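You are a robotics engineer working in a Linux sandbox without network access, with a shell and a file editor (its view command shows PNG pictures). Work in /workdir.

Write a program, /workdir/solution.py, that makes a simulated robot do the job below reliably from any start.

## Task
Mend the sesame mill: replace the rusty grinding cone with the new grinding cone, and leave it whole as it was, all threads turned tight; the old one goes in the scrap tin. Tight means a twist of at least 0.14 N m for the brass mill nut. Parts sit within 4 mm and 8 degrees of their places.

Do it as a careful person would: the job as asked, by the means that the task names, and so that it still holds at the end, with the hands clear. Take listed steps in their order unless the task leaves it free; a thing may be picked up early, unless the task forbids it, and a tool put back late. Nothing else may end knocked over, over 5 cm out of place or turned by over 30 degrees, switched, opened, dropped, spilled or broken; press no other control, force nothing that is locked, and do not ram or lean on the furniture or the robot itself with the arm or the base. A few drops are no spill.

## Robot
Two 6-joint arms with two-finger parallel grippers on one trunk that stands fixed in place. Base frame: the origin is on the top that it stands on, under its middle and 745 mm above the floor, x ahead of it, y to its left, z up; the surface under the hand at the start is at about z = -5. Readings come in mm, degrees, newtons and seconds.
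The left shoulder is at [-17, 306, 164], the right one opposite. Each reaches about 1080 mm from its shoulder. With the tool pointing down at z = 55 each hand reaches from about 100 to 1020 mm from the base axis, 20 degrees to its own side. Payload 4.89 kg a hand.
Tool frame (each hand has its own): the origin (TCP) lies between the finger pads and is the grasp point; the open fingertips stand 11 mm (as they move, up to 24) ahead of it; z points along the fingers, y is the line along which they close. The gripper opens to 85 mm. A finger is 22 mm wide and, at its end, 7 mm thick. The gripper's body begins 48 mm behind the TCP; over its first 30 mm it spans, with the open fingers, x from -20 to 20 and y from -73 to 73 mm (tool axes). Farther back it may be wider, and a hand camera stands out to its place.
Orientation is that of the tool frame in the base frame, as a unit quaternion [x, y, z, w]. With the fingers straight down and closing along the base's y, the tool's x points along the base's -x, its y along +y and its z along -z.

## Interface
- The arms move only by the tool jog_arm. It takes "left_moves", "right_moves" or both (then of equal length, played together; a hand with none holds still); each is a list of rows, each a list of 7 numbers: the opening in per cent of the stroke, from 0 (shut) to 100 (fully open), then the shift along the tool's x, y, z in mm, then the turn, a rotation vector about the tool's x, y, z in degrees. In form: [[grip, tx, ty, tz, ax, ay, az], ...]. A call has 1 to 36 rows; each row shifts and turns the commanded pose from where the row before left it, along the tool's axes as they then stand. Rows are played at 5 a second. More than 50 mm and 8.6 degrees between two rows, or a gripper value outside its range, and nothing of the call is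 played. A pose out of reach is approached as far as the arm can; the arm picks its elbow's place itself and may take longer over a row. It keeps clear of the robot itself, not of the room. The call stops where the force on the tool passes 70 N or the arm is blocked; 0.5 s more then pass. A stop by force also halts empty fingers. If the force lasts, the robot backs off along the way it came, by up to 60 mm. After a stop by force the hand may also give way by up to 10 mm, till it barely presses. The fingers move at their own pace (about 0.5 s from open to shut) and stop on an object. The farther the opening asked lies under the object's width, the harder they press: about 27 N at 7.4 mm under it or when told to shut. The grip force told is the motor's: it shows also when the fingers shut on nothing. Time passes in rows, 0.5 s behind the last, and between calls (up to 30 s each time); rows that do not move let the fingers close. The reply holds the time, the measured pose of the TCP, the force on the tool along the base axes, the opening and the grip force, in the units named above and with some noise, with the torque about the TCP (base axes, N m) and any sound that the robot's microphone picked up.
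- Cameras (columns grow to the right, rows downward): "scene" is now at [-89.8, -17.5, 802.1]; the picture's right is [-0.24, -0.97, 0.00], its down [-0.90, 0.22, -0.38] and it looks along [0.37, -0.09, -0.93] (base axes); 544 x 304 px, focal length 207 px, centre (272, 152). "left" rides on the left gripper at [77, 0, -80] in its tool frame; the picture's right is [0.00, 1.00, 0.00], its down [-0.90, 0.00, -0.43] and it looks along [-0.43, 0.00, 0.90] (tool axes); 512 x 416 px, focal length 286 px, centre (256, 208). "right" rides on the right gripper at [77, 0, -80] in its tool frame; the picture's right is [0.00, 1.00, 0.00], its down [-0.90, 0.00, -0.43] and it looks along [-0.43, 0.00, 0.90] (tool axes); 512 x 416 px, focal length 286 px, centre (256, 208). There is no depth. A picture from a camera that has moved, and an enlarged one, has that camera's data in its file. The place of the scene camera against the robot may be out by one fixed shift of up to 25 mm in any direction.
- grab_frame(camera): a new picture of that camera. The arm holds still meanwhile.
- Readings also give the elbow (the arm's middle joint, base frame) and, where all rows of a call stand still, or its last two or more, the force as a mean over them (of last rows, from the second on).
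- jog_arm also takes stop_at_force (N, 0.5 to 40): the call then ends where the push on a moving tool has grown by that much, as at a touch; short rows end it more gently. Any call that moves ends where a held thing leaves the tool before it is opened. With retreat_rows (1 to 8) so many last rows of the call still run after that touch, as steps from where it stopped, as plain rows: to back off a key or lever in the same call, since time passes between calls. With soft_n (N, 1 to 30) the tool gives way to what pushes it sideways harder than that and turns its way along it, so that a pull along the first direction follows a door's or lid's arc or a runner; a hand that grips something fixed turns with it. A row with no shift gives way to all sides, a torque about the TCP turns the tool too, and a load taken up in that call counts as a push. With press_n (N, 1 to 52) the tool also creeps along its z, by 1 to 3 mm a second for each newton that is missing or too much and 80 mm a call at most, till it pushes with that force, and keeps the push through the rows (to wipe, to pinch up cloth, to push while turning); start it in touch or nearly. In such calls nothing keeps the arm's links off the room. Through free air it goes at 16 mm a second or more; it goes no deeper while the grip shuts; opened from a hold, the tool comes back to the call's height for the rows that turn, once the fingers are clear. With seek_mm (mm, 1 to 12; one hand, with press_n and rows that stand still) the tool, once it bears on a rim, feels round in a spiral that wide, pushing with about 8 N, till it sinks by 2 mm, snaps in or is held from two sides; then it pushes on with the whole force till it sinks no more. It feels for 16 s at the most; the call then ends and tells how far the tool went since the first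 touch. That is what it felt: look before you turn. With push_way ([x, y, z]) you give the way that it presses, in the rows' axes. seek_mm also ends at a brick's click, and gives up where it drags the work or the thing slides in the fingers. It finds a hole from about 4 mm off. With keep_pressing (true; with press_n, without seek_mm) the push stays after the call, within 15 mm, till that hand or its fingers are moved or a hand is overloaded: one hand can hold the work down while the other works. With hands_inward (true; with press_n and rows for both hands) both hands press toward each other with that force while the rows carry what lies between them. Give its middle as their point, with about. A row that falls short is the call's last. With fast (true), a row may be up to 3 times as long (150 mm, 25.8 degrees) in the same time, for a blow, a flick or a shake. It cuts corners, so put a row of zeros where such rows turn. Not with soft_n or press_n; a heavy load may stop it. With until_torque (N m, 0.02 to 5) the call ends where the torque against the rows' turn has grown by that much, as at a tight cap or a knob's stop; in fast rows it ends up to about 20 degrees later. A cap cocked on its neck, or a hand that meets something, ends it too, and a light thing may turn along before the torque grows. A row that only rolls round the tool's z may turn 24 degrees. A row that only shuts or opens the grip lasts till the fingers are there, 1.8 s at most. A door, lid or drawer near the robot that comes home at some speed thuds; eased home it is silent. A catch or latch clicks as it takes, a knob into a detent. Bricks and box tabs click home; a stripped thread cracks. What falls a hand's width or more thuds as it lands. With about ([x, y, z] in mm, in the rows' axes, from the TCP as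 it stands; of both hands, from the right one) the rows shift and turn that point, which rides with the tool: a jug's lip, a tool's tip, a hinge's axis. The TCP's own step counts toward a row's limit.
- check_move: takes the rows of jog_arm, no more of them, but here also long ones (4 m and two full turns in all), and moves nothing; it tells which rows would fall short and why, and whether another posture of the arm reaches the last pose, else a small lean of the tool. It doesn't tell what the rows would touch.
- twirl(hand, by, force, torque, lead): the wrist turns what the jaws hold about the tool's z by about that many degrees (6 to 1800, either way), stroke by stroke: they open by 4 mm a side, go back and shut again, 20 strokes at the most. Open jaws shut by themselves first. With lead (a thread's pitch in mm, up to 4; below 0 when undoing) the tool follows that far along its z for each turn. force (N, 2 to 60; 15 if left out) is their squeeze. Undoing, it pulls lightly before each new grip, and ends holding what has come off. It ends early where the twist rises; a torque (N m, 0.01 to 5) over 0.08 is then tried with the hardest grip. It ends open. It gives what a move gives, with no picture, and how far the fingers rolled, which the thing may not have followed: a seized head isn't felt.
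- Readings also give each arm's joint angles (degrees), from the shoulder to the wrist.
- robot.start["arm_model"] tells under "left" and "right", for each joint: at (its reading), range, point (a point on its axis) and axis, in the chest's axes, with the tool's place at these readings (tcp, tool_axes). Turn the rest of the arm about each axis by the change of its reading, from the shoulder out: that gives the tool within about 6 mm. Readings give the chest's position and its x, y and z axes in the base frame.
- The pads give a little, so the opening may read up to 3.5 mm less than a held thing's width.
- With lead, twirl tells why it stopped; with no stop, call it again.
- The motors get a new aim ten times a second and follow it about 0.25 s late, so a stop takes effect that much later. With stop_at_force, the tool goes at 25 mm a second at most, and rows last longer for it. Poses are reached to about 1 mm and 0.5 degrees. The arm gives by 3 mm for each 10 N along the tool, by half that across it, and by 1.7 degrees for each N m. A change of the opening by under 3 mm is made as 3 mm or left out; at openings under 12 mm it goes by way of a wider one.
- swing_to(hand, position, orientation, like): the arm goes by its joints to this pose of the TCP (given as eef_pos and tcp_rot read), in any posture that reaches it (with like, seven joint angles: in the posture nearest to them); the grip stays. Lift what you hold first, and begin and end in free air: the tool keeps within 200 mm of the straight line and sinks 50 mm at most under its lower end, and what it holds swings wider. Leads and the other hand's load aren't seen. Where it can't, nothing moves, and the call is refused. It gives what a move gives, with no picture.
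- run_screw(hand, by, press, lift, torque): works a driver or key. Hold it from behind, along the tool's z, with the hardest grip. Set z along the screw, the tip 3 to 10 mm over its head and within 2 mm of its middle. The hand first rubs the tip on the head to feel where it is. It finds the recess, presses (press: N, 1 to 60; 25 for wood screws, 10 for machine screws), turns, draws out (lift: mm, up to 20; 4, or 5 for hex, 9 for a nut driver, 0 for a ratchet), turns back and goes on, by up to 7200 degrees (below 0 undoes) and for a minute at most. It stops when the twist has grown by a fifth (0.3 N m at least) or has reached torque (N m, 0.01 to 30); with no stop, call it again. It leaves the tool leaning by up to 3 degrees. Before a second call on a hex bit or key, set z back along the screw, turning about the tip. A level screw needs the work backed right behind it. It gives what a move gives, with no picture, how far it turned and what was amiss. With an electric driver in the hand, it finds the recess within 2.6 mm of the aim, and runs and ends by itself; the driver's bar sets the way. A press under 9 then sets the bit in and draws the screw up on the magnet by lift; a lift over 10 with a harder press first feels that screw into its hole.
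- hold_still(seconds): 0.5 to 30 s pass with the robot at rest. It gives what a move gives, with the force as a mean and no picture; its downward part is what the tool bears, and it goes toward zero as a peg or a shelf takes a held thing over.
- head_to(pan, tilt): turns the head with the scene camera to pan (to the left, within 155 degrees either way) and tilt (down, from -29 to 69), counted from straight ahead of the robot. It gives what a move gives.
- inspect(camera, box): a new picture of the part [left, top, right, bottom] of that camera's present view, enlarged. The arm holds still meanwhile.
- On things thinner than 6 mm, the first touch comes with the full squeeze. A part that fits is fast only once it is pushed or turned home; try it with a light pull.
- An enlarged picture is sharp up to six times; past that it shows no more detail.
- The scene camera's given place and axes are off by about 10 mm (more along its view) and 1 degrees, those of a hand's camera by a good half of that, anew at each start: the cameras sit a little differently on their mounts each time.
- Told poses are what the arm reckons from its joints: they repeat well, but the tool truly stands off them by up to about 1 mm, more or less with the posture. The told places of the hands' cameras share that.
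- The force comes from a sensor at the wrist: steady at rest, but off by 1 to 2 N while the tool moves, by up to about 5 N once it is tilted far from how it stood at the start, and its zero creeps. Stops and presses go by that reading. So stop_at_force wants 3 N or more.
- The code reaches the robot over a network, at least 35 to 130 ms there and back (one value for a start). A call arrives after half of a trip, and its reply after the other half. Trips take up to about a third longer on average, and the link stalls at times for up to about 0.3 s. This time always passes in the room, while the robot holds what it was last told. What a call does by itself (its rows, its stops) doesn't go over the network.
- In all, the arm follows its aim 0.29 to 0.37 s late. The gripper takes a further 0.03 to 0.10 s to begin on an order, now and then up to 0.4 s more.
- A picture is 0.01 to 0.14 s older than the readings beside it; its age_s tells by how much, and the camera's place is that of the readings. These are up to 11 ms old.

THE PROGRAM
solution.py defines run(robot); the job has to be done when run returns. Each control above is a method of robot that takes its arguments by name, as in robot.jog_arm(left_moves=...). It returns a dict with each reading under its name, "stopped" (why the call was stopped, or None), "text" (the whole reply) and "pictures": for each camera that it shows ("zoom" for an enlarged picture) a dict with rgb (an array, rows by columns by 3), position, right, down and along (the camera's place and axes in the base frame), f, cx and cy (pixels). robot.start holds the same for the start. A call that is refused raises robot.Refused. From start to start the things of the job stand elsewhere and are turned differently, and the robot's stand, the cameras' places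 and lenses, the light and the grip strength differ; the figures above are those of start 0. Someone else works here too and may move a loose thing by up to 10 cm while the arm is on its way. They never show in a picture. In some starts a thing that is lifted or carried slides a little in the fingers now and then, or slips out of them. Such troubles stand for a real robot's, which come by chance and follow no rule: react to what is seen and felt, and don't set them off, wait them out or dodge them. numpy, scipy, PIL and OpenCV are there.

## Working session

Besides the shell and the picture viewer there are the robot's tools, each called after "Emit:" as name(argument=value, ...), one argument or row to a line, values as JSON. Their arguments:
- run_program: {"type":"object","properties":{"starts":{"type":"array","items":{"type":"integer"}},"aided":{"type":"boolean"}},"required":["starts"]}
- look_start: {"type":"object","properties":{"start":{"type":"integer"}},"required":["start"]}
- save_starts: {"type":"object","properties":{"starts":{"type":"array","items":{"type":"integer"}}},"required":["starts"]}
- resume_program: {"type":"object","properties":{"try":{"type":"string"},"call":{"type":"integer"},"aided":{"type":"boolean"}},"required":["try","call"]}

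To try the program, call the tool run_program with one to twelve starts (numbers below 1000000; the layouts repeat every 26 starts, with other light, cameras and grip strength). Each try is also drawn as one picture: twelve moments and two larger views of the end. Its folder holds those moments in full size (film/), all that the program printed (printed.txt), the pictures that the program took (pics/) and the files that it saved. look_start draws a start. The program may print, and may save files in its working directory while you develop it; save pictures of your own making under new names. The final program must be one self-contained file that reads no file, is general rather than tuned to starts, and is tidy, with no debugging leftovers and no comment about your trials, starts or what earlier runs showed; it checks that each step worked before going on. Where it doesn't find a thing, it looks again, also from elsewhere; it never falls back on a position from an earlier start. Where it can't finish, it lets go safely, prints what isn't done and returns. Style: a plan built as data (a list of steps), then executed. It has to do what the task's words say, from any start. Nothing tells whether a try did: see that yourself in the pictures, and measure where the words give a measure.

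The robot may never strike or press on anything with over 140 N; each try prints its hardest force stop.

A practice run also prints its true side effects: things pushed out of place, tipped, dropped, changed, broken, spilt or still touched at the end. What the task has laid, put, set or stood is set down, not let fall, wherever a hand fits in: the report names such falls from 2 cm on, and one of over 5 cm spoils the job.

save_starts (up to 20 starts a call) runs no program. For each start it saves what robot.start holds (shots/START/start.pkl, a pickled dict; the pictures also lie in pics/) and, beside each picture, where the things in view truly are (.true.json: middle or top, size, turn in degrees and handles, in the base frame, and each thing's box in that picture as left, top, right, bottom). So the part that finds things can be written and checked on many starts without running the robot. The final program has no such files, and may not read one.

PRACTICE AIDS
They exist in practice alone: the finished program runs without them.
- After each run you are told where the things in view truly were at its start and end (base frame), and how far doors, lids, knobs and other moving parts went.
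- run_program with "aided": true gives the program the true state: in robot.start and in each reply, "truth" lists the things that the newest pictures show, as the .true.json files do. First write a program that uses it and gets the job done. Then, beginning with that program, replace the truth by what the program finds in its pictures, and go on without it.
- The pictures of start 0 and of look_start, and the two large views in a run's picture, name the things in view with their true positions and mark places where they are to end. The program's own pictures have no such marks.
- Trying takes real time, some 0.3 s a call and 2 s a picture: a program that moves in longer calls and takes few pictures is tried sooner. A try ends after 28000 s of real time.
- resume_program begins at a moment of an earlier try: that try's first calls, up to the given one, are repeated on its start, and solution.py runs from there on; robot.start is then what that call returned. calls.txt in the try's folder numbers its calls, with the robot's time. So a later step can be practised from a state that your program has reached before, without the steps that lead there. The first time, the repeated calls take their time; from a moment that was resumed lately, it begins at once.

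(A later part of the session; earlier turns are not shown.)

```bash
cd /workdir && cat src/e_world.py src/f_move.py src/g_look.py
```

```text
from d_arm import *

# ---------------------------------------------------------------- what is where

CELL = 5.0
GRID = np.stack(np.meshgrid(np.arange(-300, 800, CELL), np.arange(-850, 850, CELL), indexing='ij'), -1)


def signed_distance(mask):
    return CELL * (ndimage.distance_transform_edt(~mask) - ndimage.distance_transform_edt(mask))


def look_up(layer, points):
    cells = np.clip(np.rint((points[..., :2] - GRID[0, 0]) / CELL), 0, np.array(layer.shape) - 1).astype(int)
    return layer[cells[..., 0], cells[..., 1]]


class Ground:
    """The table: its level, where it is bare, and how far each place is from large things that are not table."""

    def __init__(self):
        self.level = -5.0
        self.bare, self.room = np.zeros(GRID.shape[:2], bool), np.full(GRID.shape[:2], 500.0)

    @property
    def points(self):
        return np.dstack([GRID, np.full(GRID.shape[:2], self.level)])

    def seen(self, view, margin):
        return view.unscreened(self.points.reshape(-1, 3), margin).reshape(self.bare.shape)

    def even(self, view):
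        pixels = view.pixels(self.points)
        shade = cv2.GaussianBlur(np.log(sample(view.smooth, pixels) + 8), (0, 0), 0.8)
        return (np.hypot(*np.gradient(shade, axis=(0, 1))).max(-1) < 0.025) & (sample(view.hues['table'], pixels) > 0.3)

    def chart(self, view, things):
        """Takes the even areas that reach up to the given things for the table."""
        areas, _ = ndimage.label(ndimage.binary_erosion(self.even(view) & self.seen(view, -10)))
        near = np.min([thing.distance(self.points) for thing in things], axis=0) < 45
        self.bare = ndimage.binary_dilation(np.isin(areas, 1 + np.flatnonzero(np.bincount(areas[near])[1:] > 15)))
        known = self.bare | near
        nearest = ndimage.distance_transform_edt(~(known | self.seen(view, 25)), return_indices=True)[1]
        self.room = signed_distance(signed_distance(~known[tuple(nearest)]) < -70) - 55

    def update(self, view):
        self.bare &= ~ndimage.binary_opening(self.seen(view, 15) & ~self.even(view))

    def likelihood(self, spots):
        """How likely a thing is to be met at these spots: most with bare table around them."""
        within = ((spots[..., :2] > GRID[0, 0]) & (spots[..., :2] < GRID[-1, -1])).all(-1)
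        surround = cv2.GaussianBlur(self.bare.astype(np.float32), (0, 0), 40 / CELL)
        return within * (0.25 + 0.75 * ramp(look_up(surround, spots), 0.05, 0.45))

    def distance(self, points):
        height = points[..., 2] - self.level
        return np.maximum(look_up(self.room, points) + 0.3 * height, height - 280)


class Thing:
    """A thing of the job and its pose in the base frame, which is None while it is not known."""

    def __init__(self, name, kind):
        self.name, self.kind, self.pose = name, kind, None

    @property
    def middle(self):
        return apply(self.pose, self.kind.shape.middle)

    def distance(self, points):
        return self.kind.bulk.distance(apply(inv(self.pose), points))


class Bench:
    """All that is known of the robot and the things; arm is the one at work, and held is the part in its hand."""

    def __init__(self, robot):
        self.link = Link(robot)
        self.arm, self.idle = Arm(self.link, 'right'), Arm(self.link, 'left')
        self.head = Camera('scene', robot.start['pictures']['scene'])
        self.ground = Ground()
        self.things = {name: Thing(name, kind) for name, kind in KINDS.items()}
        self.mill, self.tin, self.nut, self.crank = (self.things[name] for name in ('mill', 'scrap tin', 'nut', 'crank'))
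        self.held, self.hold = None, np.eye(4)

    def standing(self, but=None):
        return [thing for thing in self.things.values() if thing.pose is not None and thing not in (but, self.held)]

    def seat(self, part):
        return self.mill.pose @ shift(z=part.kind.seat)

    def on_spindle(self, pose):
        local = inv(self.mill.pose) @ pose
        return norm(local[:2, 3]) < 8 and 70 < local[2, 3] < SPINDLE_TOP

    def in_tin(self, point):
        return self.tin.pose is not None and bool((abs(apply(inv(self.tin.pose), point)[:2]) < (70, 55)).all())

    def note(self, thing, pose):
        """Takes down a thing's new pose; what sits on the mill or in the tin goes along."""
        if thing in (self.mill, self.tin) and thing.pose is not None:
            if abs(wrap(yaw_of(pose) - yaw_of(thing.pose))) > 90:
                pose = pose @ turn(z=180)
            for part in self.standing(but=thing):
                if self.on_spindle(part.pose) if thing is self.mill else self.in_tin(part.middle):
                    part.pose = pose @ inv(thing.pose) @ part.pose
        thing.pose = pose

    def balls(self, arm, stances, load=True):
        """For each stance, rows of (x, y, z, radius) that fill the links and the hand, and the joints' slack."""
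        tools, links, slack = arm.postures(stances)
        holding = arm is self.arm and self.held
        hand = hand_balls(arm.width if holding else arm.opening)
        if holding and load:
            points = self.held.kind.shape.points
            points = apply(self.hold, points[::len(points) // 50])
            hand = np.vstack([hand, np.c_[points, np.full(len(points), 4.0)]])
        centres = np.einsum('nij,kj->nki', tools[:, :3, :3], hand[:, :3]) + tools[:, None, :3, 3]
        return links, np.dstack([centres, np.broadcast_to(hand[:, 3], centres.shape[:2])]), slack

    def body(self, arm):
        return Balls(*self.balls(arm, arm.stance(arm.pose)[None])[:2])

    def screens(self, camera, sought):
        screens = [(thing.kind.bulk, thing.pose) for thing in self.standing(but=sought)]
        screens += [(MAST, np.eye(4)), (self.body(self.idle), np.eye(4))]
        if camera is self.head:
            return screens + [(self.body(self.arm), np.eye(4))]
        if self.held not in (None, sought):
            screens.append((self.held.kind.bulk, self.arm.pose @ self.hold))
        links = self.arm.postures(self.arm.stance(self.arm.pose)[None])[1]
        return screens + [(Balls(links), np.eye(4)), (finger_shape(self.arm.width), self.arm.pose)]

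    def picture(self, camera, sought=None, box=None):
        if box is None:
            picture = self.link.call('grab_frame', camera=camera.name)['pictures'][camera.name]
        else:
            picture = self.link.call('inspect', camera=camera.name, box=np.rint(box).astype(int).tolist())['pictures']['zoom']
        if camera is self.head:
            camera.mount = told_pose(picture)
        return View(picture, camera, self.screens(camera, sought))

    def close_up(self, camera, thing, poses, margin):
        points = np.vstack([apply(pose, thing.kind.shape.corners) for pose in poses])
        return self.picture(camera, thing, camera.box(np.eye(4) if camera is self.head else self.arm.pose, points, margin))
from e_world import *

# ---------------------------------------------------------------- moving clear of everything


def least_gap(obstacle, balls):
    return (obstacle.distance(balls[..., :3]) - balls[..., 3]).min(-1)


def crowding(bench, arm, stances, obstacles, load=True):
    """For each stance, the least gap to an obstacle or a joint's end, and a cost that grows as any gap shrinks."""
    links, hand, slack = bench.balls(arm, stances, load)
    moving, trunk = np.concatenate([links[:, 2:], hand], 1), links[:, None, :9]
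    gaps = [least_gap(obstacle, moving) for obstacle in (MAST, *obstacles)]
    gaps.append((moving[..., 2] - moving[..., 3]).min(1) - bench.ground.level)
    gaps.append((norm(hand[:, :, None, :3] - trunk[..., :3]) - hand[:, :, None, 3] - trunk[..., 3]).min((1, 2)))
    gaps = np.array([*gaps, 2 * slack])
    unknown = ramp(least_gap(bench.ground, np.concatenate([links[:, -4:], hand], 1)), 30, -60)
    return gaps.min(0), np.exp(-np.maximum(gaps, -50) / 12).sum(0) + unknown


def rate(bench, arm, poses, but=None):
    """The cost of bringing the hand to these poses in turn; infinite if it cannot be at one of them."""
    stances = np.array([arm.stance(pose) for pose in (arm.aim, *poses)])
    gaps, costs = crowding(bench, arm, stances[1:], bench.standing(but), load=False)
    turning = abs(np.diff(stances[:, 3:], axis=0)).sum()
    return costs.sum() + turning / 600 if gaps.min() > 0 else np.inf


def stepped(corners, fineness=1):
    """The stances, one a row, along straight legs between corners, with a halt at each."""
    legs = [corners[0][None]]
    for start, end in zip(corners, corners[1:]):
        rows = int(np.ceil(max(norm((end - start)[:3]) / 42, abs(end - start)[3:].sum() / 8 + norm((end - start)[:2]) / 60)))
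        if rows:
            legs += [np.linspace(start, end, rows * fineness + 1)[1:], np.tile(end, (fineness, 1))]
    return np.vstack(legs)


def ways(arm, start, end):
    yield [start, end]
    outward = ((start + end) / 2)[:2] - arm.shoulder[:2]
    for height in (130, 200, 270, 340, 410, 480):
        if height > min(start[2], end[2]):
            up, over = (np.r_[stance[:2], max(stance[2], height), stance[3:]] for stance in (start, end))
            yield [start, up, over, end]
            for place in (arm.shoulder[:2] + 450 * outward / norm(outward), arm.shoulder[:2] + (300, 300 * arm.side)):
                yield [start, up, np.r_[place, height, start[3:]], np.r_[place, height, end[3:]], over, end]


def best_way(bench, arm, candidates, obstacles):
    """The cheapest list of corners that is nowhere much tighter than at its ends, with its cost."""
    best = np.inf, None
    for corners in candidates:
        stances = stepped(corners, 3)
        if 0.05 * len(stances) < best[0]:
            gaps, costs = crowding(bench, arm, stances, obstacles)
            if gaps.min() > min(gaps[0], gaps[-1], 8) - 2 and (costs + 0.05).sum() < best[0]:
                best = (costs + 0.05).sum(), corners
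    return best


def follow(arm, corners):
    if corners is None:
        raise Setback(f'the {arm.name} arm has no clear way')
    poses = list(arm.postures(stepped(corners))[0])
    stopped = arm.jog(poses[1:] or poses)
    if stopped or apart(arm.pose, poses[-1]) > 8:
        raise Setback(f'the {arm.name} hand did not get there: {stopped or "it fell short"}')


def make_way(bench, swept):
    """Moves the idle arm off the room that the working arm needs."""
    idle = bench.idle
    start = idle.stance(idle.aim)

    def room(stance):
        return least_gap(swept, np.concatenate(bench.balls(idle, stance[None])[:2], 1))[0]

    if room(start) > 35:
        return
    options = [(150 * np.exp(-room(start) / 25), [start])]
    for heading, reach, height in product(range(-50, 61, 10), (220, 380), (450, 580)):
        place = idle.shoulder + apply(turn(z=idle.side * heading), (reach, idle.side * WRIST_ASIDE, 0))
        end = np.r_[place[:2], height, 0, 0, start[5]]
        if room(end) > max(room(start), 5):
            corners = [start, np.r_[start[:2], max(start[2], 400), start[3:]], end]
            cost, _ = best_way(bench, idle, [corners], [*bench.standing(), bench.body(bench.arm)])
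            options.append((cost / 3 + 150 * np.exp(-room(end) / 25), corners))
    corners = min(options, key=lambda option: option[0])[1]
    if room(corners[-1]) < 5:
        raise Setback(f'the {idle.name} arm cannot get out of the way')
    if len(corners) > 1:
        follow(idle, corners)


def travel(bench, pose, then=()):
    """Brings the working hand to a pose; then lists poses that it will go on to, which also need room."""
    arm = bench.arm
    stump = Balls(np.array([[*bench.idle.shoulder, 90.0]]))
    _, corners = best_way(bench, arm, ways(arm, arm.stance(arm.aim), arm.stance(pose)), [*bench.standing(), stump])
    if corners is not None:
        stances = np.vstack([stepped(corners), *map(arm.stance, then)])
        make_way(bench, Balls(*bench.balls(arm, stances)[:2]))
    follow(arm, corners)


def facing(arm, point, distance, wrist):
    """The tool's pose that has the point that far ahead of it, with this pitch, lean and roll."""
    return arm.postures(np.r_[point, wrist][None])[0][0] @ shift(z=-distance)


def all_round(arm, point):
    return [facing(arm, point, 0, (0, 0, roll)) for roll in range(-150, 151, 30)]


def hover(bench, point, distance):
    """Brings the hand over a point, turned as suits the arm best."""
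    poses = [shift(z=distance) @ pose for pose in all_round(bench.arm, point)]
    travel(bench, min(poses, key=lambda pose: rate(bench, bench.arm, [pose])))
from f_move import *

# ---------------------------------------------------------------- finding and measuring

SEEN = 0.42


def measure(bench, camera, thing, poses, radius):
    """Takes a close-up and fits the thing within radius mm of any of the poses: the pose and its agreement."""
    view = bench.close_up(camera, thing, poses, radius + 3)
    fits = []
    for tilt in {round(tilt_of(pose) / 20) for pose in poses}:
        alike = [pose for pose in poses if round(tilt_of(pose) / 20) == tilt]
        if tilt:
            spread = 10, 10, 0.5, 3, 3, 10
        elif thing is not bench.mill and bench.on_spindle(alike[0]):
            spread = 5, 5, 3, 1, 1, 10
        else:
            spread = 10, 10, 0.003 if camera.calibrated else 5, 0.003, 0.003, 10
        fits.append(match(view, thing.kind.shape, alike, radius, spread))
    return max(fits, key=lambda fit: fit[1])


def resting_poses(bench, thing, spot):
    floor = TIN_FLOOR if thing is not bench.tin and bench.in_tin(spot) else 0
    return thing.kind.resting(spot, bench.ground.level + floor)


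def spot(bench, camera, thing, boxes=(None,)):
    """Looks all over these parts of a camera's view for a thing; tells whether it was found."""
    found = [sighting for box in boxes for sighting in
             sightings(bench.picture(camera, thing, box), thing.kind, bench.ground.level, bench.ground.likelihood)]
    places, fits = [], [(None, SEEN)]
    for pose, score in sorted(found, key=lambda sighting: -sighting[1]):
        place = apply(pose, thing.kind.shape.middle)
        if score > 0.08 and len(places) < 4 and fits[-1][1] < 0.6 and all(norm(place - other) > 30 for other in places):
            places.append(place)
            fits.append(measure(bench, camera, thing, resting_poses(bench, thing, place), 25))
    pose, _ = max(fits, key=lambda fit: fit[1])
    if pose is not None:
        bench.note(thing, pose)
    return pose is not None


def tiles(camera):
    return [np.r_[left, top, left + 0.4, top + 0.4] * np.tile(camera.size, 2)
            for left, top in product((0.14, 0.46), (0.13, 0.45))]


def find(bench, thing):
    """Searches for a thing with the head camera, then with the hand camera from above the table."""
    large = thing in (bench.mill, bench.tin)
    if spot(bench, bench.head, thing, (None,) if large else tiles(bench.head)):
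        return
    raise Setback(f'the {thing.name} is nowhere to be seen')


def confirm(bench, thing, radius=12):
    """Measures a thing anew with the hand camera; tells whether it is in view."""
    camera, pose = bench.arm.camera, thing.pose
    if thing in (bench.mill, bench.tin):
        poses = [pose @ turn(z=yaw) for yaw in (0, -5, 5)]
    elif bench.on_spindle(pose):
        if not confirm(bench, bench.mill):
            find(bench, bench.mill)
        poses, radius = [thing.pose @ turn(z=yaw) for yaw in thing.kind.yaws], 4
    else:
        poses = [pose, *resting_poses(bench, thing, thing.middle)]
    pose, score = measure(bench, camera, thing, poses, radius)
    if score > SEEN:
        bench.note(thing, pose)
    return score > SEEN or spot(bench, camera, thing)


def survey(bench):
    """Finds the things roughly, with the head camera."""
    mill, crank = bench.mill, bench.crank
    find(bench, mill)
    pose, _ = measure(bench, bench.head, crank, [bench.seat(crank) @ turn(z=yaw) for yaw in range(0, 360, 6)], 6)
    if abs(yaw_of(inv(mill.pose) @ pose)) > 90:
        mill.pose = mill.pose @ turn(z=180)
    for part in (bench.nut, bench.things['rusty cone']):
        part.pose = bench.seat(part)
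    crank.pose = bench.seat(crank) @ turn(z=yaw_of(inv(mill.pose) @ pose))
    find(bench, bench.tin)
    bench.ground.chart(bench.picture(bench.head), [mill, bench.tin])
    find(bench, bench.things['new cone'])


def fit_camera(views, sights, level_pose):
    """The hand camera's error and the mill's pose that agree with every view; sights are the mill's poses as seen."""
    camera, shape = views[0].camera, MILL.shape

    def unpack(values):
        return (camera.error @ shift(*values[:3]) @ turn(*values[3:6]),
                shift(*values[6:9]) @ level_pose @ turn(z=values[9]))

    def misses(values):
        error, pose = unpack(values)
        return np.concatenate([(view.pixels(apply(pose, shape.points[::20]), view.told @ error)
                                - view.pixels(apply(sight, shape.points[::20]))).ravel() for view, sight in zip(views, sights)])

    def layout(values):
        error, pose = unpack(rough + values)
        return [(view, view.told @ error, shape, pose) for view in views]

    rough = least_squares(misses, np.zeros(10)).x
    return unpack(rough + fit_edges(layout, np.full(10, 3.0), (3, 2, 1.5, 1, 1)))


def calibrate(bench):
    """Looks at the mill from several sides to learn how the hand camera sits, and so where the mill truly stands."""
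    arm, mill = bench.arm, bench.mill
    arm.opening = STROKE

    def lookouts(pitch, lean):
        return [facing(arm, apply(mill.pose, (0, 0, HOPPER_TOP)), distance, (tip * pitch, tip * lean, roll))
                for distance, tip, roll in ((230, 0, 0), (135, 0, -90), (150, 1, -30), (150, -1, 30), (135, 0, 90))]

    tipping = min(((22, 0), (0, 22), (16, 16), (16, -16)), key=lambda pair: rate(bench, arm, lookouts(*pair)))
    views, sights = [], []
    for index in range(5):
        travel(bench, lookouts(*tipping)[index], lookouts(*tipping))
        view = bench.picture(arm.camera, mill)
        sight, score = match(view, MILL.shape, [mill.pose @ turn(z=yaw) for yaw in range(-12, 13, 4)],
                             30 if index else 60, (10, 10, 10, 1, 1, 10))
        if score < SEEN:
            find(bench, mill)
            raise Setback('the mill is not where it was')
        views.append(view)
        sights.append(sight)
        bench.note(mill, shift(*sight[:3, 3]) @ turn(z=yaw_of(sight)))
    alone = [agreement(view, MILL.shape, sight) for view, sight in zip(views, sights)]
    before = arm.camera.error
    arm.camera.error, pose = fit_camera(views, sights, mill.pose)
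    if any(agreement(view, MILL.shape, pose) < 0.75 * score for view, score in zip(views, alone)):
        arm.camera.error = before
        raise Setback('the views of the mill do not agree')
    arm.camera.calibrated, bench.ground.level = True, pose[2, 3]
    bench.note(mill, pose)


def take_bearings(bench):
    """Picks the arm with most room, calibrates its camera, and corrects the head camera by it."""
    sites = [thing.middle + 120 * UP for thing in (bench.mill, bench.tin, bench.things['new cone'])]

    def bother(arm):
        at_mill, *others = (sorted(rate(bench, arm, [pose]) for pose in all_round(arm, site)) for site in sites)
        return min(at_mill[-1], 20) + sum(min(costs[0], 5) for costs in others)

    bench.arm, bench.idle = sorted((bench.arm, bench.idle), key=bother)
    overview = bench.picture(bench.head)
    sight, score = measure(bench, bench.head, bench.mill, [bench.mill.pose], 45)
    calibrate(bench)
    offset = shift(*(bench.mill.pose - sight)[:3, 3])
    if score > SEEN and apart(bench.mill.pose, sight) < 60:
        bench.head.error = inv(overview.told) @ offset @ overview.pose
        for thing in bench.standing(but=bench.mill):
            if not bench.on_spindle(thing.pose):
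                thing.pose = offset @ thing.pose
        overview.screens[:len(bench.standing())] = [(thing.kind.bulk, thing.pose) for thing in bench.standing()]
        bench.ground.chart(overview, [bench.mill, bench.tin])
```

```bash
cd /workdir && cat src/h_steps.py dev/trace.py dev/rp.py build.py
```

```text
from g_look import *

# ---------------------------------------------------------------- where parts go


class Aside:
    """Bare table near the mill."""

    name = 'on the table'

    @staticmethod
    def goals(bench, part):
        ground, arm = bench.ground, bench.arm
        points = ground.points[::3, ::3].reshape(-1, 3)
        room = np.min([look_up(signed_distance(~ground.bare), points) + 15,
                       *(thing.distance(points + 20 * UP) for thing in bench.standing(but=part))], axis=0)
        room -= np.ptp(part.kind.shape.corners[:, 0]) / 2
        cost = (norm(points - bench.mill.pose[:3, 3]) + 4 * np.maximum(85 - room, 0)
                + 3 * np.maximum(330 - norm((points - arm.shoulder)[:, :2]), 0)
                + 3 * np.maximum(380 - norm((points - bench.idle.shoulder)[:, :2]), 0))
        if room.max() < 15:
            raise Setback(f'there is no room on the table for the {part.name}')
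        best = points[np.where(room < 15, np.inf, cost).argmin()]
        return [part.kind.laid(turn(z=yaw), best, ground.level) for yaw in range(0, 360, 30)]

    @staticmethod
    def recheck(bench, part, goal):
        bench.ground.update(bench.picture(bench.arm.camera))
        return goal if look_up(bench.ground.bare, apply(goal, part.kind.shape.points)).all() else None

    @staticmethod
    def entry(part):
        return 0.0

    @staticmethod
    def holds(bench, part):
        return not bench.on_spindle(part.pose)


class InTin:
    """The floor of the scrap tin."""

    name = 'in the scrap tin'

    @staticmethod
    def goals(bench, part):
        return [bench.tin.pose @ shift(x, y, TIN_FLOOR) @ turn(z=yaw)
                for x, y, yaw in product((-12, 12), (-5, 5), range(0, 360, 30))]

    @staticmethod
    def recheck(bench, part, goal):
        return follow_up(bench, bench.tin, goal)

    @staticmethod
    def entry(part):
        return 0.0

    @staticmethod
    def holds(bench, part):
        return bench.in_tin(part.middle)


class OnMill:
    """The part's seat on the spindle."""

    name = 'on the mill'

    @staticmethod
    def goals(bench, part):
        seat = bench.seat(part) @ shift(z=NUT_TRAVEL if part is bench.nut else 0)
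        return [seat @ turn(z=yaw) for yaw in range(0, 360, part.kind.symmetry)]

    @staticmethod
    def recheck(bench, part, goal):
        goal = follow_up(bench, bench.mill, goal)
        if goal is not None and part is bench.crank:
            square = inv(goal) @ bench.things['new cone'].pose @ shift(z=100)
            goal = goal @ shift(*square[:2, 3]) @ turn(z=wrap(yaw_of(square), 90))
        return goal

    @staticmethod
    def entry(part):
        return part.kind.entry

    @staticmethod
    def holds(bench, part):
        offset = inv(bench.seat(part)) @ part.pose
        return (norm(offset[:2, 3]) < 3 and -3 < offset[2, 3] < 3 + (NUT_TRAVEL if part is bench.nut else 0)
                and tilt_of(offset) < 7.5)


def follow_up(bench, thing, goal):
    """The goal as it has moved with the thing that it belongs to, or None if that has gone far."""
    before = thing.pose
    if not confirm(bench, thing):
        find(bench, thing)
        return None
    return thing.pose @ inv(before) @ goal if apart(before, thing.pose) < 20 else None


# ---------------------------------------------------------------- handling

HOVER = 55.0
GUARD = 10.0


def keep_hold(bench):
    part = bench.held
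    if bench.arm.width < 10:
        bench.held, part.pose = None, None
        raise Setback(f'the {part.name} has slipped out of the fingers')
    part.pose = bench.arm.pose @ bench.hold


def measure_hold(bench):
    """Looks how the part lies in the fingers, where it may have slid or swung."""
    keep_hold(bench)
    part, tool = bench.held, bench.arm.pose
    pivot = tool @ shift(z=18)
    poses = [pivot @ turn(y=swing) @ inv(pivot) @ part.pose for swing in (0, -4, 4, -8, 8, -14, 14, -20, 20)]
    view = bench.close_up(bench.arm.camera, part, poses[:3], 8)
    pose, score = match(view, part.kind.shape, poses, 6, (5, 1, 5, 0.5, 5, 0.5), tool)
    if score > SEEN:
        bench.hold, part.pose = inv(bench.arm.pose) @ pose, pose


def choose_grasp(bench, part, goals):
    arm = bench.arm
    arm.opening = part.kind.width + 18
    cost, index = min((rate(bench, arm, [part.pose @ grasp, goal @ grasp], part), index)
                      for index, grasp in enumerate(part.kind.grasps) for goal in goals)
    if cost == np.inf:
        raise Setback(f'there is no room for the hand at the {part.name}')
    return part.kind.grasps[index]


def reach_for(bench, part, goals):
    """Finds a part, measures it from close by and brings the open fingers round it."""
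    arm, measured = bench.arm, False
    for _ in range(6):
        if part.pose is None:
            find(bench, part)
        tool = part.pose @ choose_grasp(bench, part, goals)
        threaded = part is bench.nut and bench.on_spindle(part.pose)
        if threaded:
            tool = facing(arm, tool[:3, 3], 0, (0, 0, arm.stance(arm.aim)[5]))
        travel(bench, tool @ shift(z=-HOVER), all_round(arm, tool[:3, 3]) if threaded else [tool])
        if measured:
            arm.glide(tool @ shift(z=-22))
            if arm.glide(tool, stop_at_force=GUARD) and apart(arm.pose, tool) > 2:
                raise Setback(f'the fingers met something at the {part.name}')
            return
        before = part.middle
        if not confirm(bench, part):
            part.pose = None
        measured = part.pose is not None and norm(part.middle - before) < 15
    raise Setback(f'the {part.name} could not be measured')


def take(bench, part, goals):
    arm = bench.arm
    reach_for(bench, part, goals)
    mounted = bench.on_spindle(part.pose)
    if mounted and part is bench.nut:
        unscrew(bench)
    bench.hold = inv(arm.pose) @ part.pose
    bench.hold[1, 3] = 0
    arm.grip(0)
    if not -4 < arm.width - part.kind.width < 2:
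        raise Setback(f'the fingers did not close on the {part.name} as they should')
    bench.held = part
    clear = bench.ground.level + (SPINDLE_TOP + 20 if mounted else 45)
    stopped = arm.glide(shift(z=clear - part.pose[2, 3]) @ arm.aim, 60)
    keep_hold(bench)
    if stopped:
        raise Setback(f'the {part.name} did not come away: {stopped}')


def lower(bench, tool, entry):
    """Lowers the held part towards the tool's pose till it bears on something; tells how far above that is."""
    arm = bench.arm
    arm.settle(shift(z=entry + 4) @ tool, 0.3 if entry else 1.5)
    free = arm.feel()[0][2]
    legs = [(entry - 4, 8), (3, 25)] if entry > 10 else []
    for height, speed in legs + [(-1.5, 8), (-3, 8), (-5, 8)]:
        for _ in range(3):
            stopped = arm.glide(shift(z=height) @ tool, speed, stop_at_force=GUARD)
            keep_hold(bench)
            if arm.feel()[0][2] - free > 2:
                return (arm.pose - tool)[2, 3]
            if not stopped:
                break
        else:
            break
    return (arm.pose - tool)[2, 3]


def let_go(bench):
    arm, part = bench.arm, bench.held
    part.pose = arm.pose @ bench.hold
    arm.grip(arm.width + 16)
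    bench.held = None
    arm.glide(arm.aim @ shift(z=-HOVER))


def put(bench, part, place):
    arm, entry, failures = bench.arm, place.entry(part), 0
    for _ in range(8):
        measure_hold(bench)
        goal = min(place.goals(bench, part), key=lambda pose: rate(bench, arm, [pose @ inv(bench.hold)]))
        above = shift(z=SPINDLE_TOP + 20 - goal[2, 3] + bench.ground.level if entry else 45)
        travel(bench, above @ goal @ inv(bench.hold), [goal @ inv(bench.hold)])
        measure_hold(bench)
        goal = place.recheck(bench, part, goal)
        if goal is None:
            continue
        tool = goal @ inv(bench.hold)
        arm.glide(above @ tool)
        height = lower(bench, tool, entry)
        if abs(height) < 2.5:
            return let_go(bench)
        failures += 1
        arm.glide(above @ tool, 60)
    raise Setback(f'the {part.name} would not go {place.name}')


def move_part(bench, name, place):
    part = bench.things[name]
    if bench.held is not part:
        if part.pose is None:
            find(bench, part)
        take(bench, part, place.goals(bench, part))
    put(bench, part, place)
    if not confirm(bench, part):
        part.pose = None
    if part.pose is None or not place.holds(bench, part):
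        raise Setback(f'the {name} is not seen {place.name}')


# ---------------------------------------------------------------- the nut's thread

PITCH = 1.25
SWING = 155.0
TIGHT = 0.22


def wind_back(bench, roll, squeeze):
    """Opens, turns the wrist to that roll and takes the nut again; gives force and torque as felt while open."""
    arm, nut = bench.arm, bench.nut
    arm.grip(NUT.width + 11)
    arm.roll(roll - arm.stance(arm.aim)[5])
    arm.settle(facing(arm, nut.pose[:3, 3] + NUT.grasps[0][:3, 3], 0, (0, 0, roll)), 0.6)
    unloaded = arm.feel()
    arm.grip(squeeze)
    return unloaded


def nut_rise(bench):
    return (bench.nut.pose - bench.seat(bench.nut))[2, 3]


def note_rise(bench, rise):
    bench.nut.pose = bench.seat(bench.nut) @ shift(z=np.clip(rise, 0, NUT_TRAVEL))


def comes_off(arm, unloaded):
    for _ in range(2):
        arm.glide(shift(z=2) @ arm.aim, rest=3)
        if unloaded[2] - arm.reading('force')[2] > 2.5:
            return False
    return True


def unscrew(bench):
    """Turns the nut back, stroke by stroke, till a light pull lifts it."""
    arm = bench.arm
    note_rise(bench, nut_rise(bench))
    for _ in range(12):
        force, _ = wind_back(bench, SWING, 0 if nut_rise(bench) < 1 else NUT.width - 4.5)
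        hold = inv(arm.pose) @ bench.nut.pose
        if abs(arm.width - NUT.width) > 4 or arm.roll(-2 * SWING, lead=PITCH):
            raise Setback('the nut could not be turned')
        note_rise(bench, nut_rise(bench) + PITCH * SWING / 180)
        if comes_off(arm, force):
            bench.nut.pose = arm.pose @ hold
            return
    raise Setback('the nut does not come off its thread')


def tighten(bench):
    """Runs the nut down, slowly near its seat, and turns it on till the wrist measures a tight twist."""
    arm, nut = bench.arm, bench.nut
    reach_for(bench, nut, [nut.pose])
    note_rise(bench, nut_rise(bench))
    twist = 0.0
    for _ in range(14):
        near = nut_rise(bench) < 2.0
        _, torque = wind_back(bench, -SWING, 0 if near else NUT.width - 4.5)
        stopped = arm.roll(2 * SWING - 15, 6 if near else 22, PITCH, until_torque=0.1)
        note_rise(bench, nut_rise(bench) - PITCH * (arm.stance(arm.pose)[5] + SWING) / 360)
        twist = arm.feel()[1][2] - torque[2]
        while 0.07 < twist < TIGHT and arm.stance(arm.aim)[5] < SWING:
            arm.roll(4)
            twist = arm.feel()[1][2] - torque[2]
        if twist >= TIGHT:
            break
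    arm.grip(NUT.width + 16)
    arm.glide(shift(z=HOVER) @ arm.aim)
    if twist < TIGHT or not confirm(bench, nut) or apart(nut.pose, bench.seat(nut)) > 2.5:
        raise Setback('the nut is not tight on its seat')
    print(f'The nut is tight: {twist:.2f} N m.')


def withdraw(bench):
    travel(bench, shift(z=100) @ bench.arm.aim)


# ---------------------------------------------------------------- the plan

PLAN = [
    ('find the mill, the scrap tin and the new cone', survey),
    ('measure the mill', take_bearings),
    ('unscrew the nut and lay it aside', move_part, 'nut', Aside),
    ('lift off the crank and lay it aside', move_part, 'crank', Aside),
    ('put the rusty cone in the scrap tin', move_part, 'rusty cone', InTin),
    ('fit the new cone', move_part, 'new cone', OnMill),
    ('fit the crank', move_part, 'crank', OnMill),
    ('set the nut on the spindle', move_part, 'nut', OnMill),
    ('turn the nut tight', tighten),
    ('take the hand away', withdraw),
]
ATTEMPTS = 1


def run(robot):
    bench = Bench(robot)
    for number, (title, action, *arguments) in enumerate(PLAN):
        for _ in range(ATTEMPTS):
            try:
                action(bench, *arguments)
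                print(f'Done: {title}.')
                break
            except Setback as setback:
                print(f'Setback: {setback}.')
        else:
            print('Not done: ' + '; '.join(step[0] for step in PLAN[number:]) + '.')
            return


# ---- development only: logging
import pickle as _pk, time as _time, traceback as _tb, zlib as _zl
_LOG = []
def _f(p):
    if p is None: return 'None'
    return '(%.2f %.2f %.2f y%.1f t%.1f)' % (*p[:3, 3], yaw_of(p), tilt_of(p))
def _fmt(x):
    if isinstance(x, np.ndarray) and x.shape == (4, 4): return _f(x)
    if isinstance(x, (tuple, list)): return '[' + ', '.join(_fmt(y) for y in x[:3]) + (' ..%d' % len(x) if len(x) > 3 else '') + ']' if len(x) <= 3 else '[%s ..%d]' % (_fmt(x[0]), len(x))
    if isinstance(x, (float, np.floating)): return '%.2f' % x
    if isinstance(x, np.ndarray): return str(x.round(1).tolist())[:60]
    if hasattr(x, 'name'): return x.name
    if isinstance(x, (Bench, View, Shape, Balls)): return '.'
    return str(x)
def _say(s): _LOG.append(s); _OUT.write(s + '\n'); _OUT.flush()
def _trace(name, enter=False):
    fn = globals().get(name)
    if fn is None: return
    def w(*a, **k):
        if enter: _say('> %s(%s)' % (name, ', '.join(_fmt(x) for x in a[1:])))
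        r = fn(*a, **k)
        extra = ''
        if name == 'measure_hold': extra = ' hold %s rv %s' % (a[0].hold[:3, 3].round(2), (np.degrees(a[0].hold[:2, 2])).round(2))
        if name == 'calibrate': e = a[0].arm.camera.error; extra = ' err %s %s mill %s' % (e[:3, 3].round(2), rotvec(e).round(2), _f(a[0].mill.pose))
        if not enter or r is not None or extra: _say('  %s(%s) = %s%s' % (name, ', '.join(_fmt(x) for x in a[1:]), _fmt(r), extra))
        return r
    globals()[name] = w
for _n in ('measure', 'match', 'spot', 'measure_hold', 'lower', 'choose_grasp', 'comes_off', 'calibrate'): _trace(_n)
for _n in ('find', 'confirm', 'travel', 'take', 'put', 'reach_for', 'unscrew', 'tighten', 'let_go', 'recover', 'stand_up'): _trace(_n, True)
_print = print
def print(*a): _print(*a); _say('## ' + ' '.join(map(str, a)))
class _Spy:
    def __init__(s, r): s.r = r; s.Refused = r.Refused; s.start = r.start; s.rec = [('start', {}, s.pack(r.start))]; s.n = 0; s.tr = {}
    def pack(s, rep):
        rep = dict(rep); rep['pictures'] = {k: {**p, 'rgb': cv2.imencode('.png', np.asarray(p['rgb']))[1]} for k, p in rep.get('pictures', {}).items()}; return rep
    def __getattr__(s, name):
        def call(**k):
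            s.n += 1
            try: rep = getattr(s.r, name)(**k)
            except s.Refused as e:
                s.rec.append((name, k, str(e))); _say('     #%d %s REFUSED %s' % (s.n, name, e)); raise
            s.rec.append((name, k, s.pack(rep)))
            h = 'left' if 'left_moves' in k or 'left' in (k.get('camera'), k.get('hand')) else 'right'
            rows = k.get(h + '_moves'); o = {a: b for a, b in k.items() if not a.endswith('_moves')}
            note = [l for l in rep['text'].split('\n') if l and not l.startswith(('left_', 'right_', 'time', 'chest', 'head', 'left joints', 'right joints', 'truth')) and name not in ('grab_frame', 'inspect') or 'heard' in l]
            if 'time' not in rep: _say('     #%d %s %s %s' % (s.n, name, o, note or ''))
            else: _say('     #%d t%.1f %s %s %s %s F%s M%s w%s f%s r%s %s %s' % (s.n, rep['time'], name[:4], h[0] + str(len(rows)) + ' g%.0f' % rows[0][0] if rows else '', o or '', rep.get(h + '_eef_pos'), rep.get(h + '_force'), rep.get(h + '_moment'), rep.get(h + '_grip_width'), rep.get(h + '_finger_force'), rep.get(h + '_joint angles', [0])[-1], 'STOP ' + rep['stopped'] if rep.get('stopped') else '', note or ''))
            t = rep.get('truth')
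            for x in (t['things'] if isinstance(t, dict) else t or []):
                d = (x.get('centre', x.get('top')), x.get('yaw'), x.get('tilt'))
                if s.tr.get(x['name']) != d: s.tr[x['name']] = d; _say('          TRUE %s %s' % (x['name'], d))
            return rep
        return call
_run = run
def run(robot):
    global _OUT
    _OUT = open('log.txt', 'w'); spy = _Spy(robot); t0 = _time.process_time()
    try: _run(spy)
    except Exception: print(_tb.format_exc())
    finally:
        _pk.dump(spy.rec, open('rec.pkl', 'wb')); print('calls', spy.n, 'cpu %.0f' % (_time.process_time() - t0))
"""offline replay: ns, bench, ev = replay(run_dir, upto, current=False); ev lists (call no, view, shape, poses, args, result) of every match"""
import sys, pickle, glob, os, cv2, numpy as np, re, io, contextlib
from PIL import Image
def rundir(r,s=None): return sorted(glob.glob(f'/workdir/runs/{int(r):03d}_start{"*" if s is None else s}'))[0]
def unpack(rep):
    rep=dict(rep); rep['pictures']={k:{**p,'rgb':cv2.imdecode(p['rgb'],1)} for k,p in rep['pictures'].items()}; return rep
class End(BaseException): pass
class Fake:
    class Refused(Exception): pass
    def __init__(s,rec,upto): s.rec=rec; s.n=0; s.upto=upto; s.start=unpack(rec[0][2])
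    def __getattr__(s,name):
        def call(**k):
            if s.n>=min(s.upto,len(s.rec)-1): raise End()
            s.n+=1; nm,k0,rep=s.rec[s.n]
            if nm!=name: print('diverged at',s.n,nm,name); raise End()
            if isinstance(rep,str): raise s.Refused(rep)
            return unpack(rep)
        return call
def source():
    return '\n\n'.join(re.sub(r'^from [a-z]_\w+ import \*\n\n','',open(f).read()) for f in sorted(glob.glob('/workdir/src/*.py')))
def replay(d,upto=10**9,current=False):
    src=source() if current else open(d+'/solution.py').read().split('# ---- development only')[0]
    ns={'print':lambda *a:None}; exec(compile(src,'sol','exec'),ns); rob=Fake(pickle.load(open(d+'/rec.pkl','rb')),upto); ev=[]; views={}; B=[]
    m=ns['match']
    def match(view,shape,poses,*a,**k):
        r=m(view,shape,poses,*a,**k); ev.append(dict(n=view.n,view=view,shape=shape,poses=poses,args=a,res=r,err=view.camera.error.copy())); return r
    ns['match']=match; pic=ns['Bench'].picture
    def picture(b,*a,**k):
        if not B: B.append(b)
        v=pic(b,*a,**k); v.n=rob.n; views[rob.n]=v; return v
    ns['Bench'].picture=picture
    try: ns['run'](rob)
    except End: pass
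    ns['match']=m
    return ns,B[0],ev,views
def draw(view,items,k=1,text=''):
    im=cv2.resize(view.rgb,None,fx=k,fy=k,interpolation=cv2.INTER_CUBIC if k>1 else cv2.INTER_AREA)
    for j,(shape,pose) in enumerate(items):
        _,px,_=view.outline(shape,pose)
        for u,v in (px+.5)*k-.5: cv2.circle(im,(int(round(u)),int(round(v))),1,[(0,255,0),(255,0,255),(0,255,255),(255,0,0)][j%4],-1)
    cv2.putText(im,text,(5,15),0,.5,(255,0,0),1)
    return im
def drawev(e,k=1,tag=''):
    v=e['view']; old=v.camera.error; v.camera.error=e['err']; im=draw(v,[(e['shape'],e['res'][0])],k,f"{tag}#{e['n']} {e['res'][1]:.2f}"); v.camera.error=old; return im
def sheet(ims,n,path='/tmp/m.png'):
    h=max(i.shape[0] for i in ims); w=max(i.shape[1] for i in ims)
    W=np.zeros((h*((len(ims)+n-1)//n),w*min(n,len(ims)),3),np.uint8)
    for k,i in enumerate(ims): W[k//n*h:k//n*h+i.shape[0],k%n*w:k%n*w+i.shape[1]]=i
    Image.fromarray(W).save(path)
if __name__=='__main__':
    mode=sys.argv[1]; d=rundir(sys.argv[2],sys.argv[3]); N=[int(x) for x in sys.argv[4:]]; k=1 if len(N)<=6 else .75
    if mode=='raw':
        rec=pickle.load(open(d+'/rec.pkl','rb')); ims=[]
        for n in N:
            im=cv2.resize(list(unpack(rec[n][2])['pictures'].values())[0]['rgb'],None,fx=k,fy=k,interpolation=cv2.INTER_AREA); cv2.putText(im,f'#{n}',(5,15),0,.5,(255,0,0),1); ims.append(im)
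    else:
        ns,b,ev,views=replay(d,max(N),mode=='cur'); ims=[drawev(e,k) for e in ev if e['n'] in N]
    sheet(ims,3 if k==1 else 4)
import glob, re, sys
parts=[]
for f in sorted(glob.glob('/workdir/src/*.py')):
    s=open(f).read()
    s=re.sub(r'^from [a-z]_\w+ import \*\n\n','',s)
    parts.append(s.strip('\n'))
out='\n\n\n'.join(parts)+'\n'
if 'final' not in sys.argv: out+=open('/workdir/dev/trace.py').read()
for extra in sys.argv[1:]:
    if extra.endswith('.py'): out+=open(extra).read()
open('/workdir/solution.py','w').write(out)
compile(out,'solution.py','exec'); print(out.count('\n'),'lines')
```

```bash
cd /workdir && ls runs | tail -20; ls runs/014_start2; cat /tmp/lay.py; python /tmp/lay.py | head -60; cat /tmp/mm.py; cat /tmp/mont.py
```

```text
008_start2
009_start2
010_start2
011_start0
011_start1
011_start12
011_start121
011_start14
011_start15
011_start16
011_start17
011_start22
011_start3
011_start5
011_start7
012_start2
013_start0
013_start2
013_start7
014_start2
calls.txt
film
film.png
log.txt
pics
printed.txt
rec.pkl
solution.py
import pickle, json, os, numpy as np
for s in sorted(int(x) for x in os.listdir('shots')):
    st=pickle.load(open(f'shots/{s}/start.pkl','rb'))
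    T={}
    for c in ('scene','left','right'):
        try: T.update({t['name']:t for t in json.load(open(f'shots/{s}/pics/000_{c}.true.json'))['things']})
        except Exception as e: pass
    def f(n):
        if n not in T: return '-'
        t=T[n]; c=t.get('centre',t.get('top')); return f"({c[0]:.0f},{c[1]:.0f},{t['yaw']:.0f})"+(f"T{t['tilt']}" if t.get('tilt',0)>10 else '')
    print(s, 'mill',f('sesame mill'),'cone',f('new grinding cone'),'tin',f('scrap tin'),'lf',f('sesame mill leaflet'),'cr',f('shed crock'),'L',np.round(st['left_eef_pos']).astype(int).tolist(),round(st['left_joint angles'][0]),'R',np.round(st['right_eef_pos']).astype(int).tolist(),round(st['right_joint angles'][0]), [n for n in T if n not in('sesame mill','new grinding cone','scrap tin','sesame mill leaflet','shed crock','mill crank','brass mill nut','rusty grinding cone')])
st=pickle.load(open('shots/2/start.pkl','rb'))
print({k:v for k,v in st.items() if k not in('pictures','text')})
0 mill (238,-258,89) cone (17,-183,-70) tin (290,25,53) lf - cr - L [556, -78, 368] 34 R [224, -317, 459] -12 []
1 mill (243,110,-32) cone (273,-101,35) tin (25,-173,-93) lf (486,325,-93) cr - L [528, 305, 369] -2 R [451, -148, 426] 18 []
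2 mill (159,80,-110) cone (292,-113,59) tin (73,-162,-119) lf (480,145,-94) cr (554,-545,-91) L [481, 288, 442] 0 R [585, -228, 370] 6 []
3 mill (180,-116,131) cone (158,108,-138) tin (234,286,78) lf - cr - L [462, 110, 406] 22 R [493, -267, 450] 2 []
4 mill (278,78,-74) cone (272,-105,-3) tin (61,-162,-103) lf (485,443,-78) cr - L [559, 233, 379] 6 R [443, -172, 438] 16 []
5 mill (206,41,-72) cone (351,-100,-176) tin (132,-185,-102) lf (450,271,-94) cr (557,-576,-87) L [546, 128, 346] 17 R [568, -368, 358] -9 []
6 mill (187,80,-163) cone (309,-111,102) tin (120,-186,-53) lf (454,200,-104) cr - L [502, 252, 427] 4 R [461, -119, 418] 22 []
7 mill (206,224,-145) cone (191,-120,10) tin (48,-158,-64) lf (444,242,-95) cr - L [514, 282, 355] 0 R [468, 80, 356] 39 []
8 mill (211,135,-117) cone (307,-50,75) tin (209,-226,-80) lf (547,276,-90) cr - L [468, 309, 388] -3 R [466, -92, 393] 24 []
9 mill (234,130,-107) cone (256,-69,142) tin (122,-147,-113) lf (479,391,-82) cr - L [442, 346, 442] -9 R [463, -107, 369] 23 []
10 mill (160,127,-115) cone (312,-80,105) tin (82,-166,-66) lf (424,219,-83) cr - L [486, 378, 399] -13 R [380, -74, 421] 31 []
11 mill (209,183,-55) cone (275,-48,-98) tin (89,-185,-108) lf (486,365,-93) cr - L [412, 461, 424] -29 R [475, -2, 390] 32 []
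12 mill (178,148,-64) cone (-2,-108,-102) tin (301,-125,-100) lf (485,365,-111) cr - L [512, 447, 430] -21 R [560, -12, 362] 27 []
13 mill (183,64,-67) cone (145,-153,37) tin (7,-191,-66) lf (437,222,-85) cr (509,-538,-87) L [370, 119, 454] 26 R [529, -289, 383] 0 []
14 mill (244,197,-142) cone (181,-67,144) tin (19,-154,-80) lf (500,195,-92) cr - L [410, 463, 353] -29 R [386, 39, 384] 41 []
15 mill (220,219,-74) cone (193,-51,108) tin (94,-205,-73) lf - cr - L [229, 314, 454] -10 R [386, 48, 362] 42 []
16 mill (169,-155,134) cone (189,32,143) tin (309,270,87) lf - cr - L [472, 52, 411] 28 R [451, -485, 433] -29 []
17 mill (243,58,-56) cone (99,-76,113)T99 tin (152,-196,-107) lf (492,246,-81) cr - L [414, 642, 400] -51 R [388, 20, 439] 39 []
18 mill (221,100,-42) cone (230,-133,147) tin (188,-275,-79) lf (539,247,-95) cr (538,-539,-93) L [502, 252, 372] 4 R [551, -264, 346] 2 []
19 mill (197,173,-107) cone (367,-109,111) tin (78,-154,-68) lf (458,269,-73) cr - L [406, 387, 450] -17 R [388, 21, 382] 39 []
20 mill (203,141,-73) cone (272,-17,125) tin (150,-84,-91) lf (446,400,-99) cr - L [428, 363, 451] -12 R [559, -53, 372] 24 []
21 mill (184,54,-136) cone (220,-111,106) tin (85,-220,-113) lf (485,359,-97) cr (557,-460,-91) L [442, 173, 422] 16 R [508, -239, 375] 6 []
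22 mill (146,156,-72) cone (100,-195,-120) tin (180,-67,-25) lf (391,354,-98) cr - L [458, 548, 369] -37 R [388, 26, 431] 40 []
23 mill (185,116,-156) cone (204,-74,-92) tin (79,-206,-118) lf (504,324,-103) cr - L [447, 340, 421] -8 R [467, -84, 352] 25 []
24 mill (200,24,-99) cone (353,-165,79) tin (54,-221,-80) lf - cr (572,-458,-87) L [473, 39, 409] 29 R [465, -314, 444] -4 []
25 mill (176,100,-154) cone (313,-91,-122) tin (163,-219,-86) lf (504,274,-91) cr (599,-419,-85) L [429, 204, 446] 12 R [575, -189, 356] 10 []
26 mill (168,1456,-91) cone (389,1381,110) tin (117,1172,-127) lf - cr (598,828,-90) L [462, 632, 439] -45 R [387, 29, 332] 40 ['seeder cover', 'bean seeder leaflet', 'seeder drum']
29 mill (180,-116,131) cone (158,108,-138) tin (234,286,78) lf - cr - L [542, 142, 361] 16 R [498, -259, 433] 4 []
33 mill (206,224,-145) cone (191,-120,10) tin (48,-158,-64) lf (444,242,-95) cr - L [264, 285, 372] 0 R [384, 61, 392] 43 []
38 mill (178,148,-64) cone (-2,-108,-102) tin (301,-125,-100) lf (485,366,-111) cr - L [476, 425, 382] -20 R [473, -35, 436] 29 []
39 mill (183,64,-67) cone (145,-153,37) tin (7,-191,-66) lf (437,222,-85) cr (509,-538,-87) L [530, 184, 373] 12 R [481, -288, 390] 0 []
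40 mill (244,197,-142) cone (181,-67,144) tin (19,-154,-80) lf (500,195,-92) cr - L [505, 601, 400] -38 R [474, 15, 391] 34 []
41 mill (220,219,-74) cone (193,-51,108) tin (94,-205,-73) lf (510,402,-85) cr - L [220, 320, 402] -13 R [386, 44, 370] 41 []
42 mill (169,-155,134) cone (189,32,143) tin (309,270,87) lf - cr - L [472, 48, 424] 28 R [514, -515, 401] -29 []
43 mill (197,133,-41) cone (90,-28,-87)T99 tin (150,-190,-107) lf (450,253,-94) cr - L [418, 454, 457] -27 R [386, 46, 350] 41 []
46 mill (203,141,-73) cone (272,-17,125) tin (150,-84,-91) lf (446,400,-99) cr - L [589, 468, 388] -20 R [474, -33, 445] 30 []
48 mill (146,156,-72) cone (100,-195,-120) tin (180,-67,-25) lf (391,354,-98) cr - L [425, 485, 387] -31 R [471, 57, 407] 37 []
52 mill (238,-258,89) cone (17,-183,-70) tin (290,25,53) lf - cr - L [381, -75, 446] 44 R [239, -306, 401] -7 []
64 mill (178,148,-64) cone (-2,-108,-102) tin (301,-125,-100) lf (485,366,-111) cr - L [440, 512, 391] -34 R [560, -26, 372] 26 []
69 mill (197,113,-30) cone (98,-64,130)T99 tin (150,-190,-107) lf (456,259,-95) cr - L [369, 548, 356] -46 R [384, 59, 412] 42 []
95 mill (159,195,-29) cone (141,77,-142) tin (150,-190,-107) lf (416,266,-105) cr (473,-462,-96) L [499, 170, 168] 14 R [513, -282, 434] 0 []
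121 mill (270,96,-7) cone (165,-84,-60)T71 tin (150,-192,-107) lf (485,252,-88) cr - L [394, 587, 446] -48 R [384, 57, 411] 42 []
147 mill (248,49,-51) cone (103,-73,-107)T99 tin (150,-190,-107) lf (473,253,-87) cr - L [423, 647, 425] -50 R [382, 68, 403] 43 []
173 mill (197,140,-26) cone (138,60,-151) tin (150,-190,-107) lf (438,261,-99) cr - L [376, 530, 357] -43 R [469, 71, 410] 38 []
{'stopped': None, 'time': 0.0, 'left_eef_pos': [481.2, 288.1, 442.0], 'left_tcp_rot': [0.001, 1.0, 0.0, 0.0], 'left_force': [0.0, 0.0, 0.0], 'left_moment': [0.0, 0.0, 0.0], 'left_grip_width': 85.1, 'left_finger_force': 0.2, 'left_joint angles': [-0.3, -7.9, 0.0, 83.3, 75.3, 90.0, -0.4], 'left_elbow': [1.1, 413.0, 584.9], 'right_eef_pos': [585.4, -228.2, 370.3], 'right_tcp_rot': [0.0, 1.0, 0.0, 0.0], 'right_force': [0.0, 0.0, 0.0], 'right_moment': [0.0, 0.0, 0.0], 'right_grip_width': 85.1, 'right_finger_force': 0.0, 'right_joint angles': [6.2, 7.0, 0.0, 79.1, 86.1, 90.0, 6.2], 'right_elbow': [111.0, -407.0, 586.0], 'chest position': [-0.1, -0.2, 163.9], 'chest axes': [[1.0, -0.0002, 0.0], [0.0002, 1.0, 0.0], [0.0, 0.0, 1.0]], 'head pan, tilt': [7.6, 67.2], 'arm_model': {'left': {'at': [-0.31, -7.94, 0.0, 83.27, 75.32, 89.98, -0.36], 'range': [[-170.0, 170.0], [-95.0, 112.0], [0.0, 0.0], [2.0, 164.0], [-66.0, 273.0], [-170.0, 170.0], [-175.0, 175.0]], 'point': [[60.0, 420.0, 0.0], [60.7, 282.0, 0.0], [60.7, 282.0, 0.0], [1.3, 412.7, 421.0], [380.5, 414.7, 520.3], [381.2, 287.7, 520.3], [481.2, 288.2, 420.3]], 'axis': [[0.0, 0.0, -1.0], [-0.0053, 1.0, 0.0], [0.0, 0.0, 0.0], [-0.0053, 1.0, 0.0], [0.0053, -1.0, 0.0], [1.0, 0.0053, 0.0], [0.0, 0.0004, 1.0]], 'slides': [False, False, False, False, False, False, False], 'tcp': [481.2, 288.1, 278.2], 'tool_axes': [[-1.0, 0.001, 0.0], [0.001, 1.0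, -0.0004], [0.0, -0.0004, -1.0]]}, 'right': {'at': [6.21, 7.03, 0.0, 79.09, 86.13, 90.01, 6.22], 'range': [[-170.0, 170.0], [-95.0, 112.0], [0.0, 0.0], [2.0, 164.0], [-66.0, 273.0], [-170.0, 170.0], [-175.0, 175.0]], 'point': [[60.0, -420.0, 0.0], [45.1, -282.8, 0.0], [45.1, -282.8, 0.0], [110.9, -407.4, 421.8], [499.7, -365.1, 448.4], [486.0, -238.9, 448.4], [585.4, -228.0, 348.4]], 'axis': [[0.0, 0.0, 1.0], [-0.1082, 0.9941, 0.0], [0.0, 0.0, 0.0], [-0.1082, 0.9941, 0.0], [0.1082, -0.9941, 0.0], [-0.9941, -0.1082, -0.0002], [0.0002, -0.0001, -1.0]], 'slides': [False, False, False, False, False, False, False], 'tcp': [585.5, -228.1, 206.4], 'tool_axes': [[-1.0, 0.0002, -0.0002], [0.0002, 1.0, -0.0001], [0.0002, -0.0001, -1.0]]}}}
import sys
from PIL import Image, ImageDraw
n=int(sys.argv[1]); fs=sys.argv[2:]
ims=[Image.open(f).convert('RGB') for f in fs]
w=max(i.width for i in ims); h=max(i.height for i in ims)
W=Image.new('RGB',(w*n,h*((len(fs)+n-1)//n)))
for k,im in enumerate(ims):
    ImageDraw.Draw(im).text((5,5),fs[k][-40:],fill=(255,0,0))
    W.paste(im,((k%n)*w,(k//n)*h))
W.save('/tmp/m.png')
import pickle, json, sys
from PIL import Image, ImageDraw
ids=[int(a) for a in sys.argv[1:]]
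W=Image.new('RGB',(816*2,456*((len(ids)+1)//2)))
    s=pickle.load(open(f'shots/{i}/start.pkl','rb'))
    im=Image.fromarray(s['pictures']['scene']['rgb']).resize((816,456),Image.LANCZOS)
    ImageDraw.Draw(im).text((5,5),str(i),fill=(255,0,0))
    W.paste(im,((k%2)*816,(k//2)*456))
W.save('/tmp/m.png')
```

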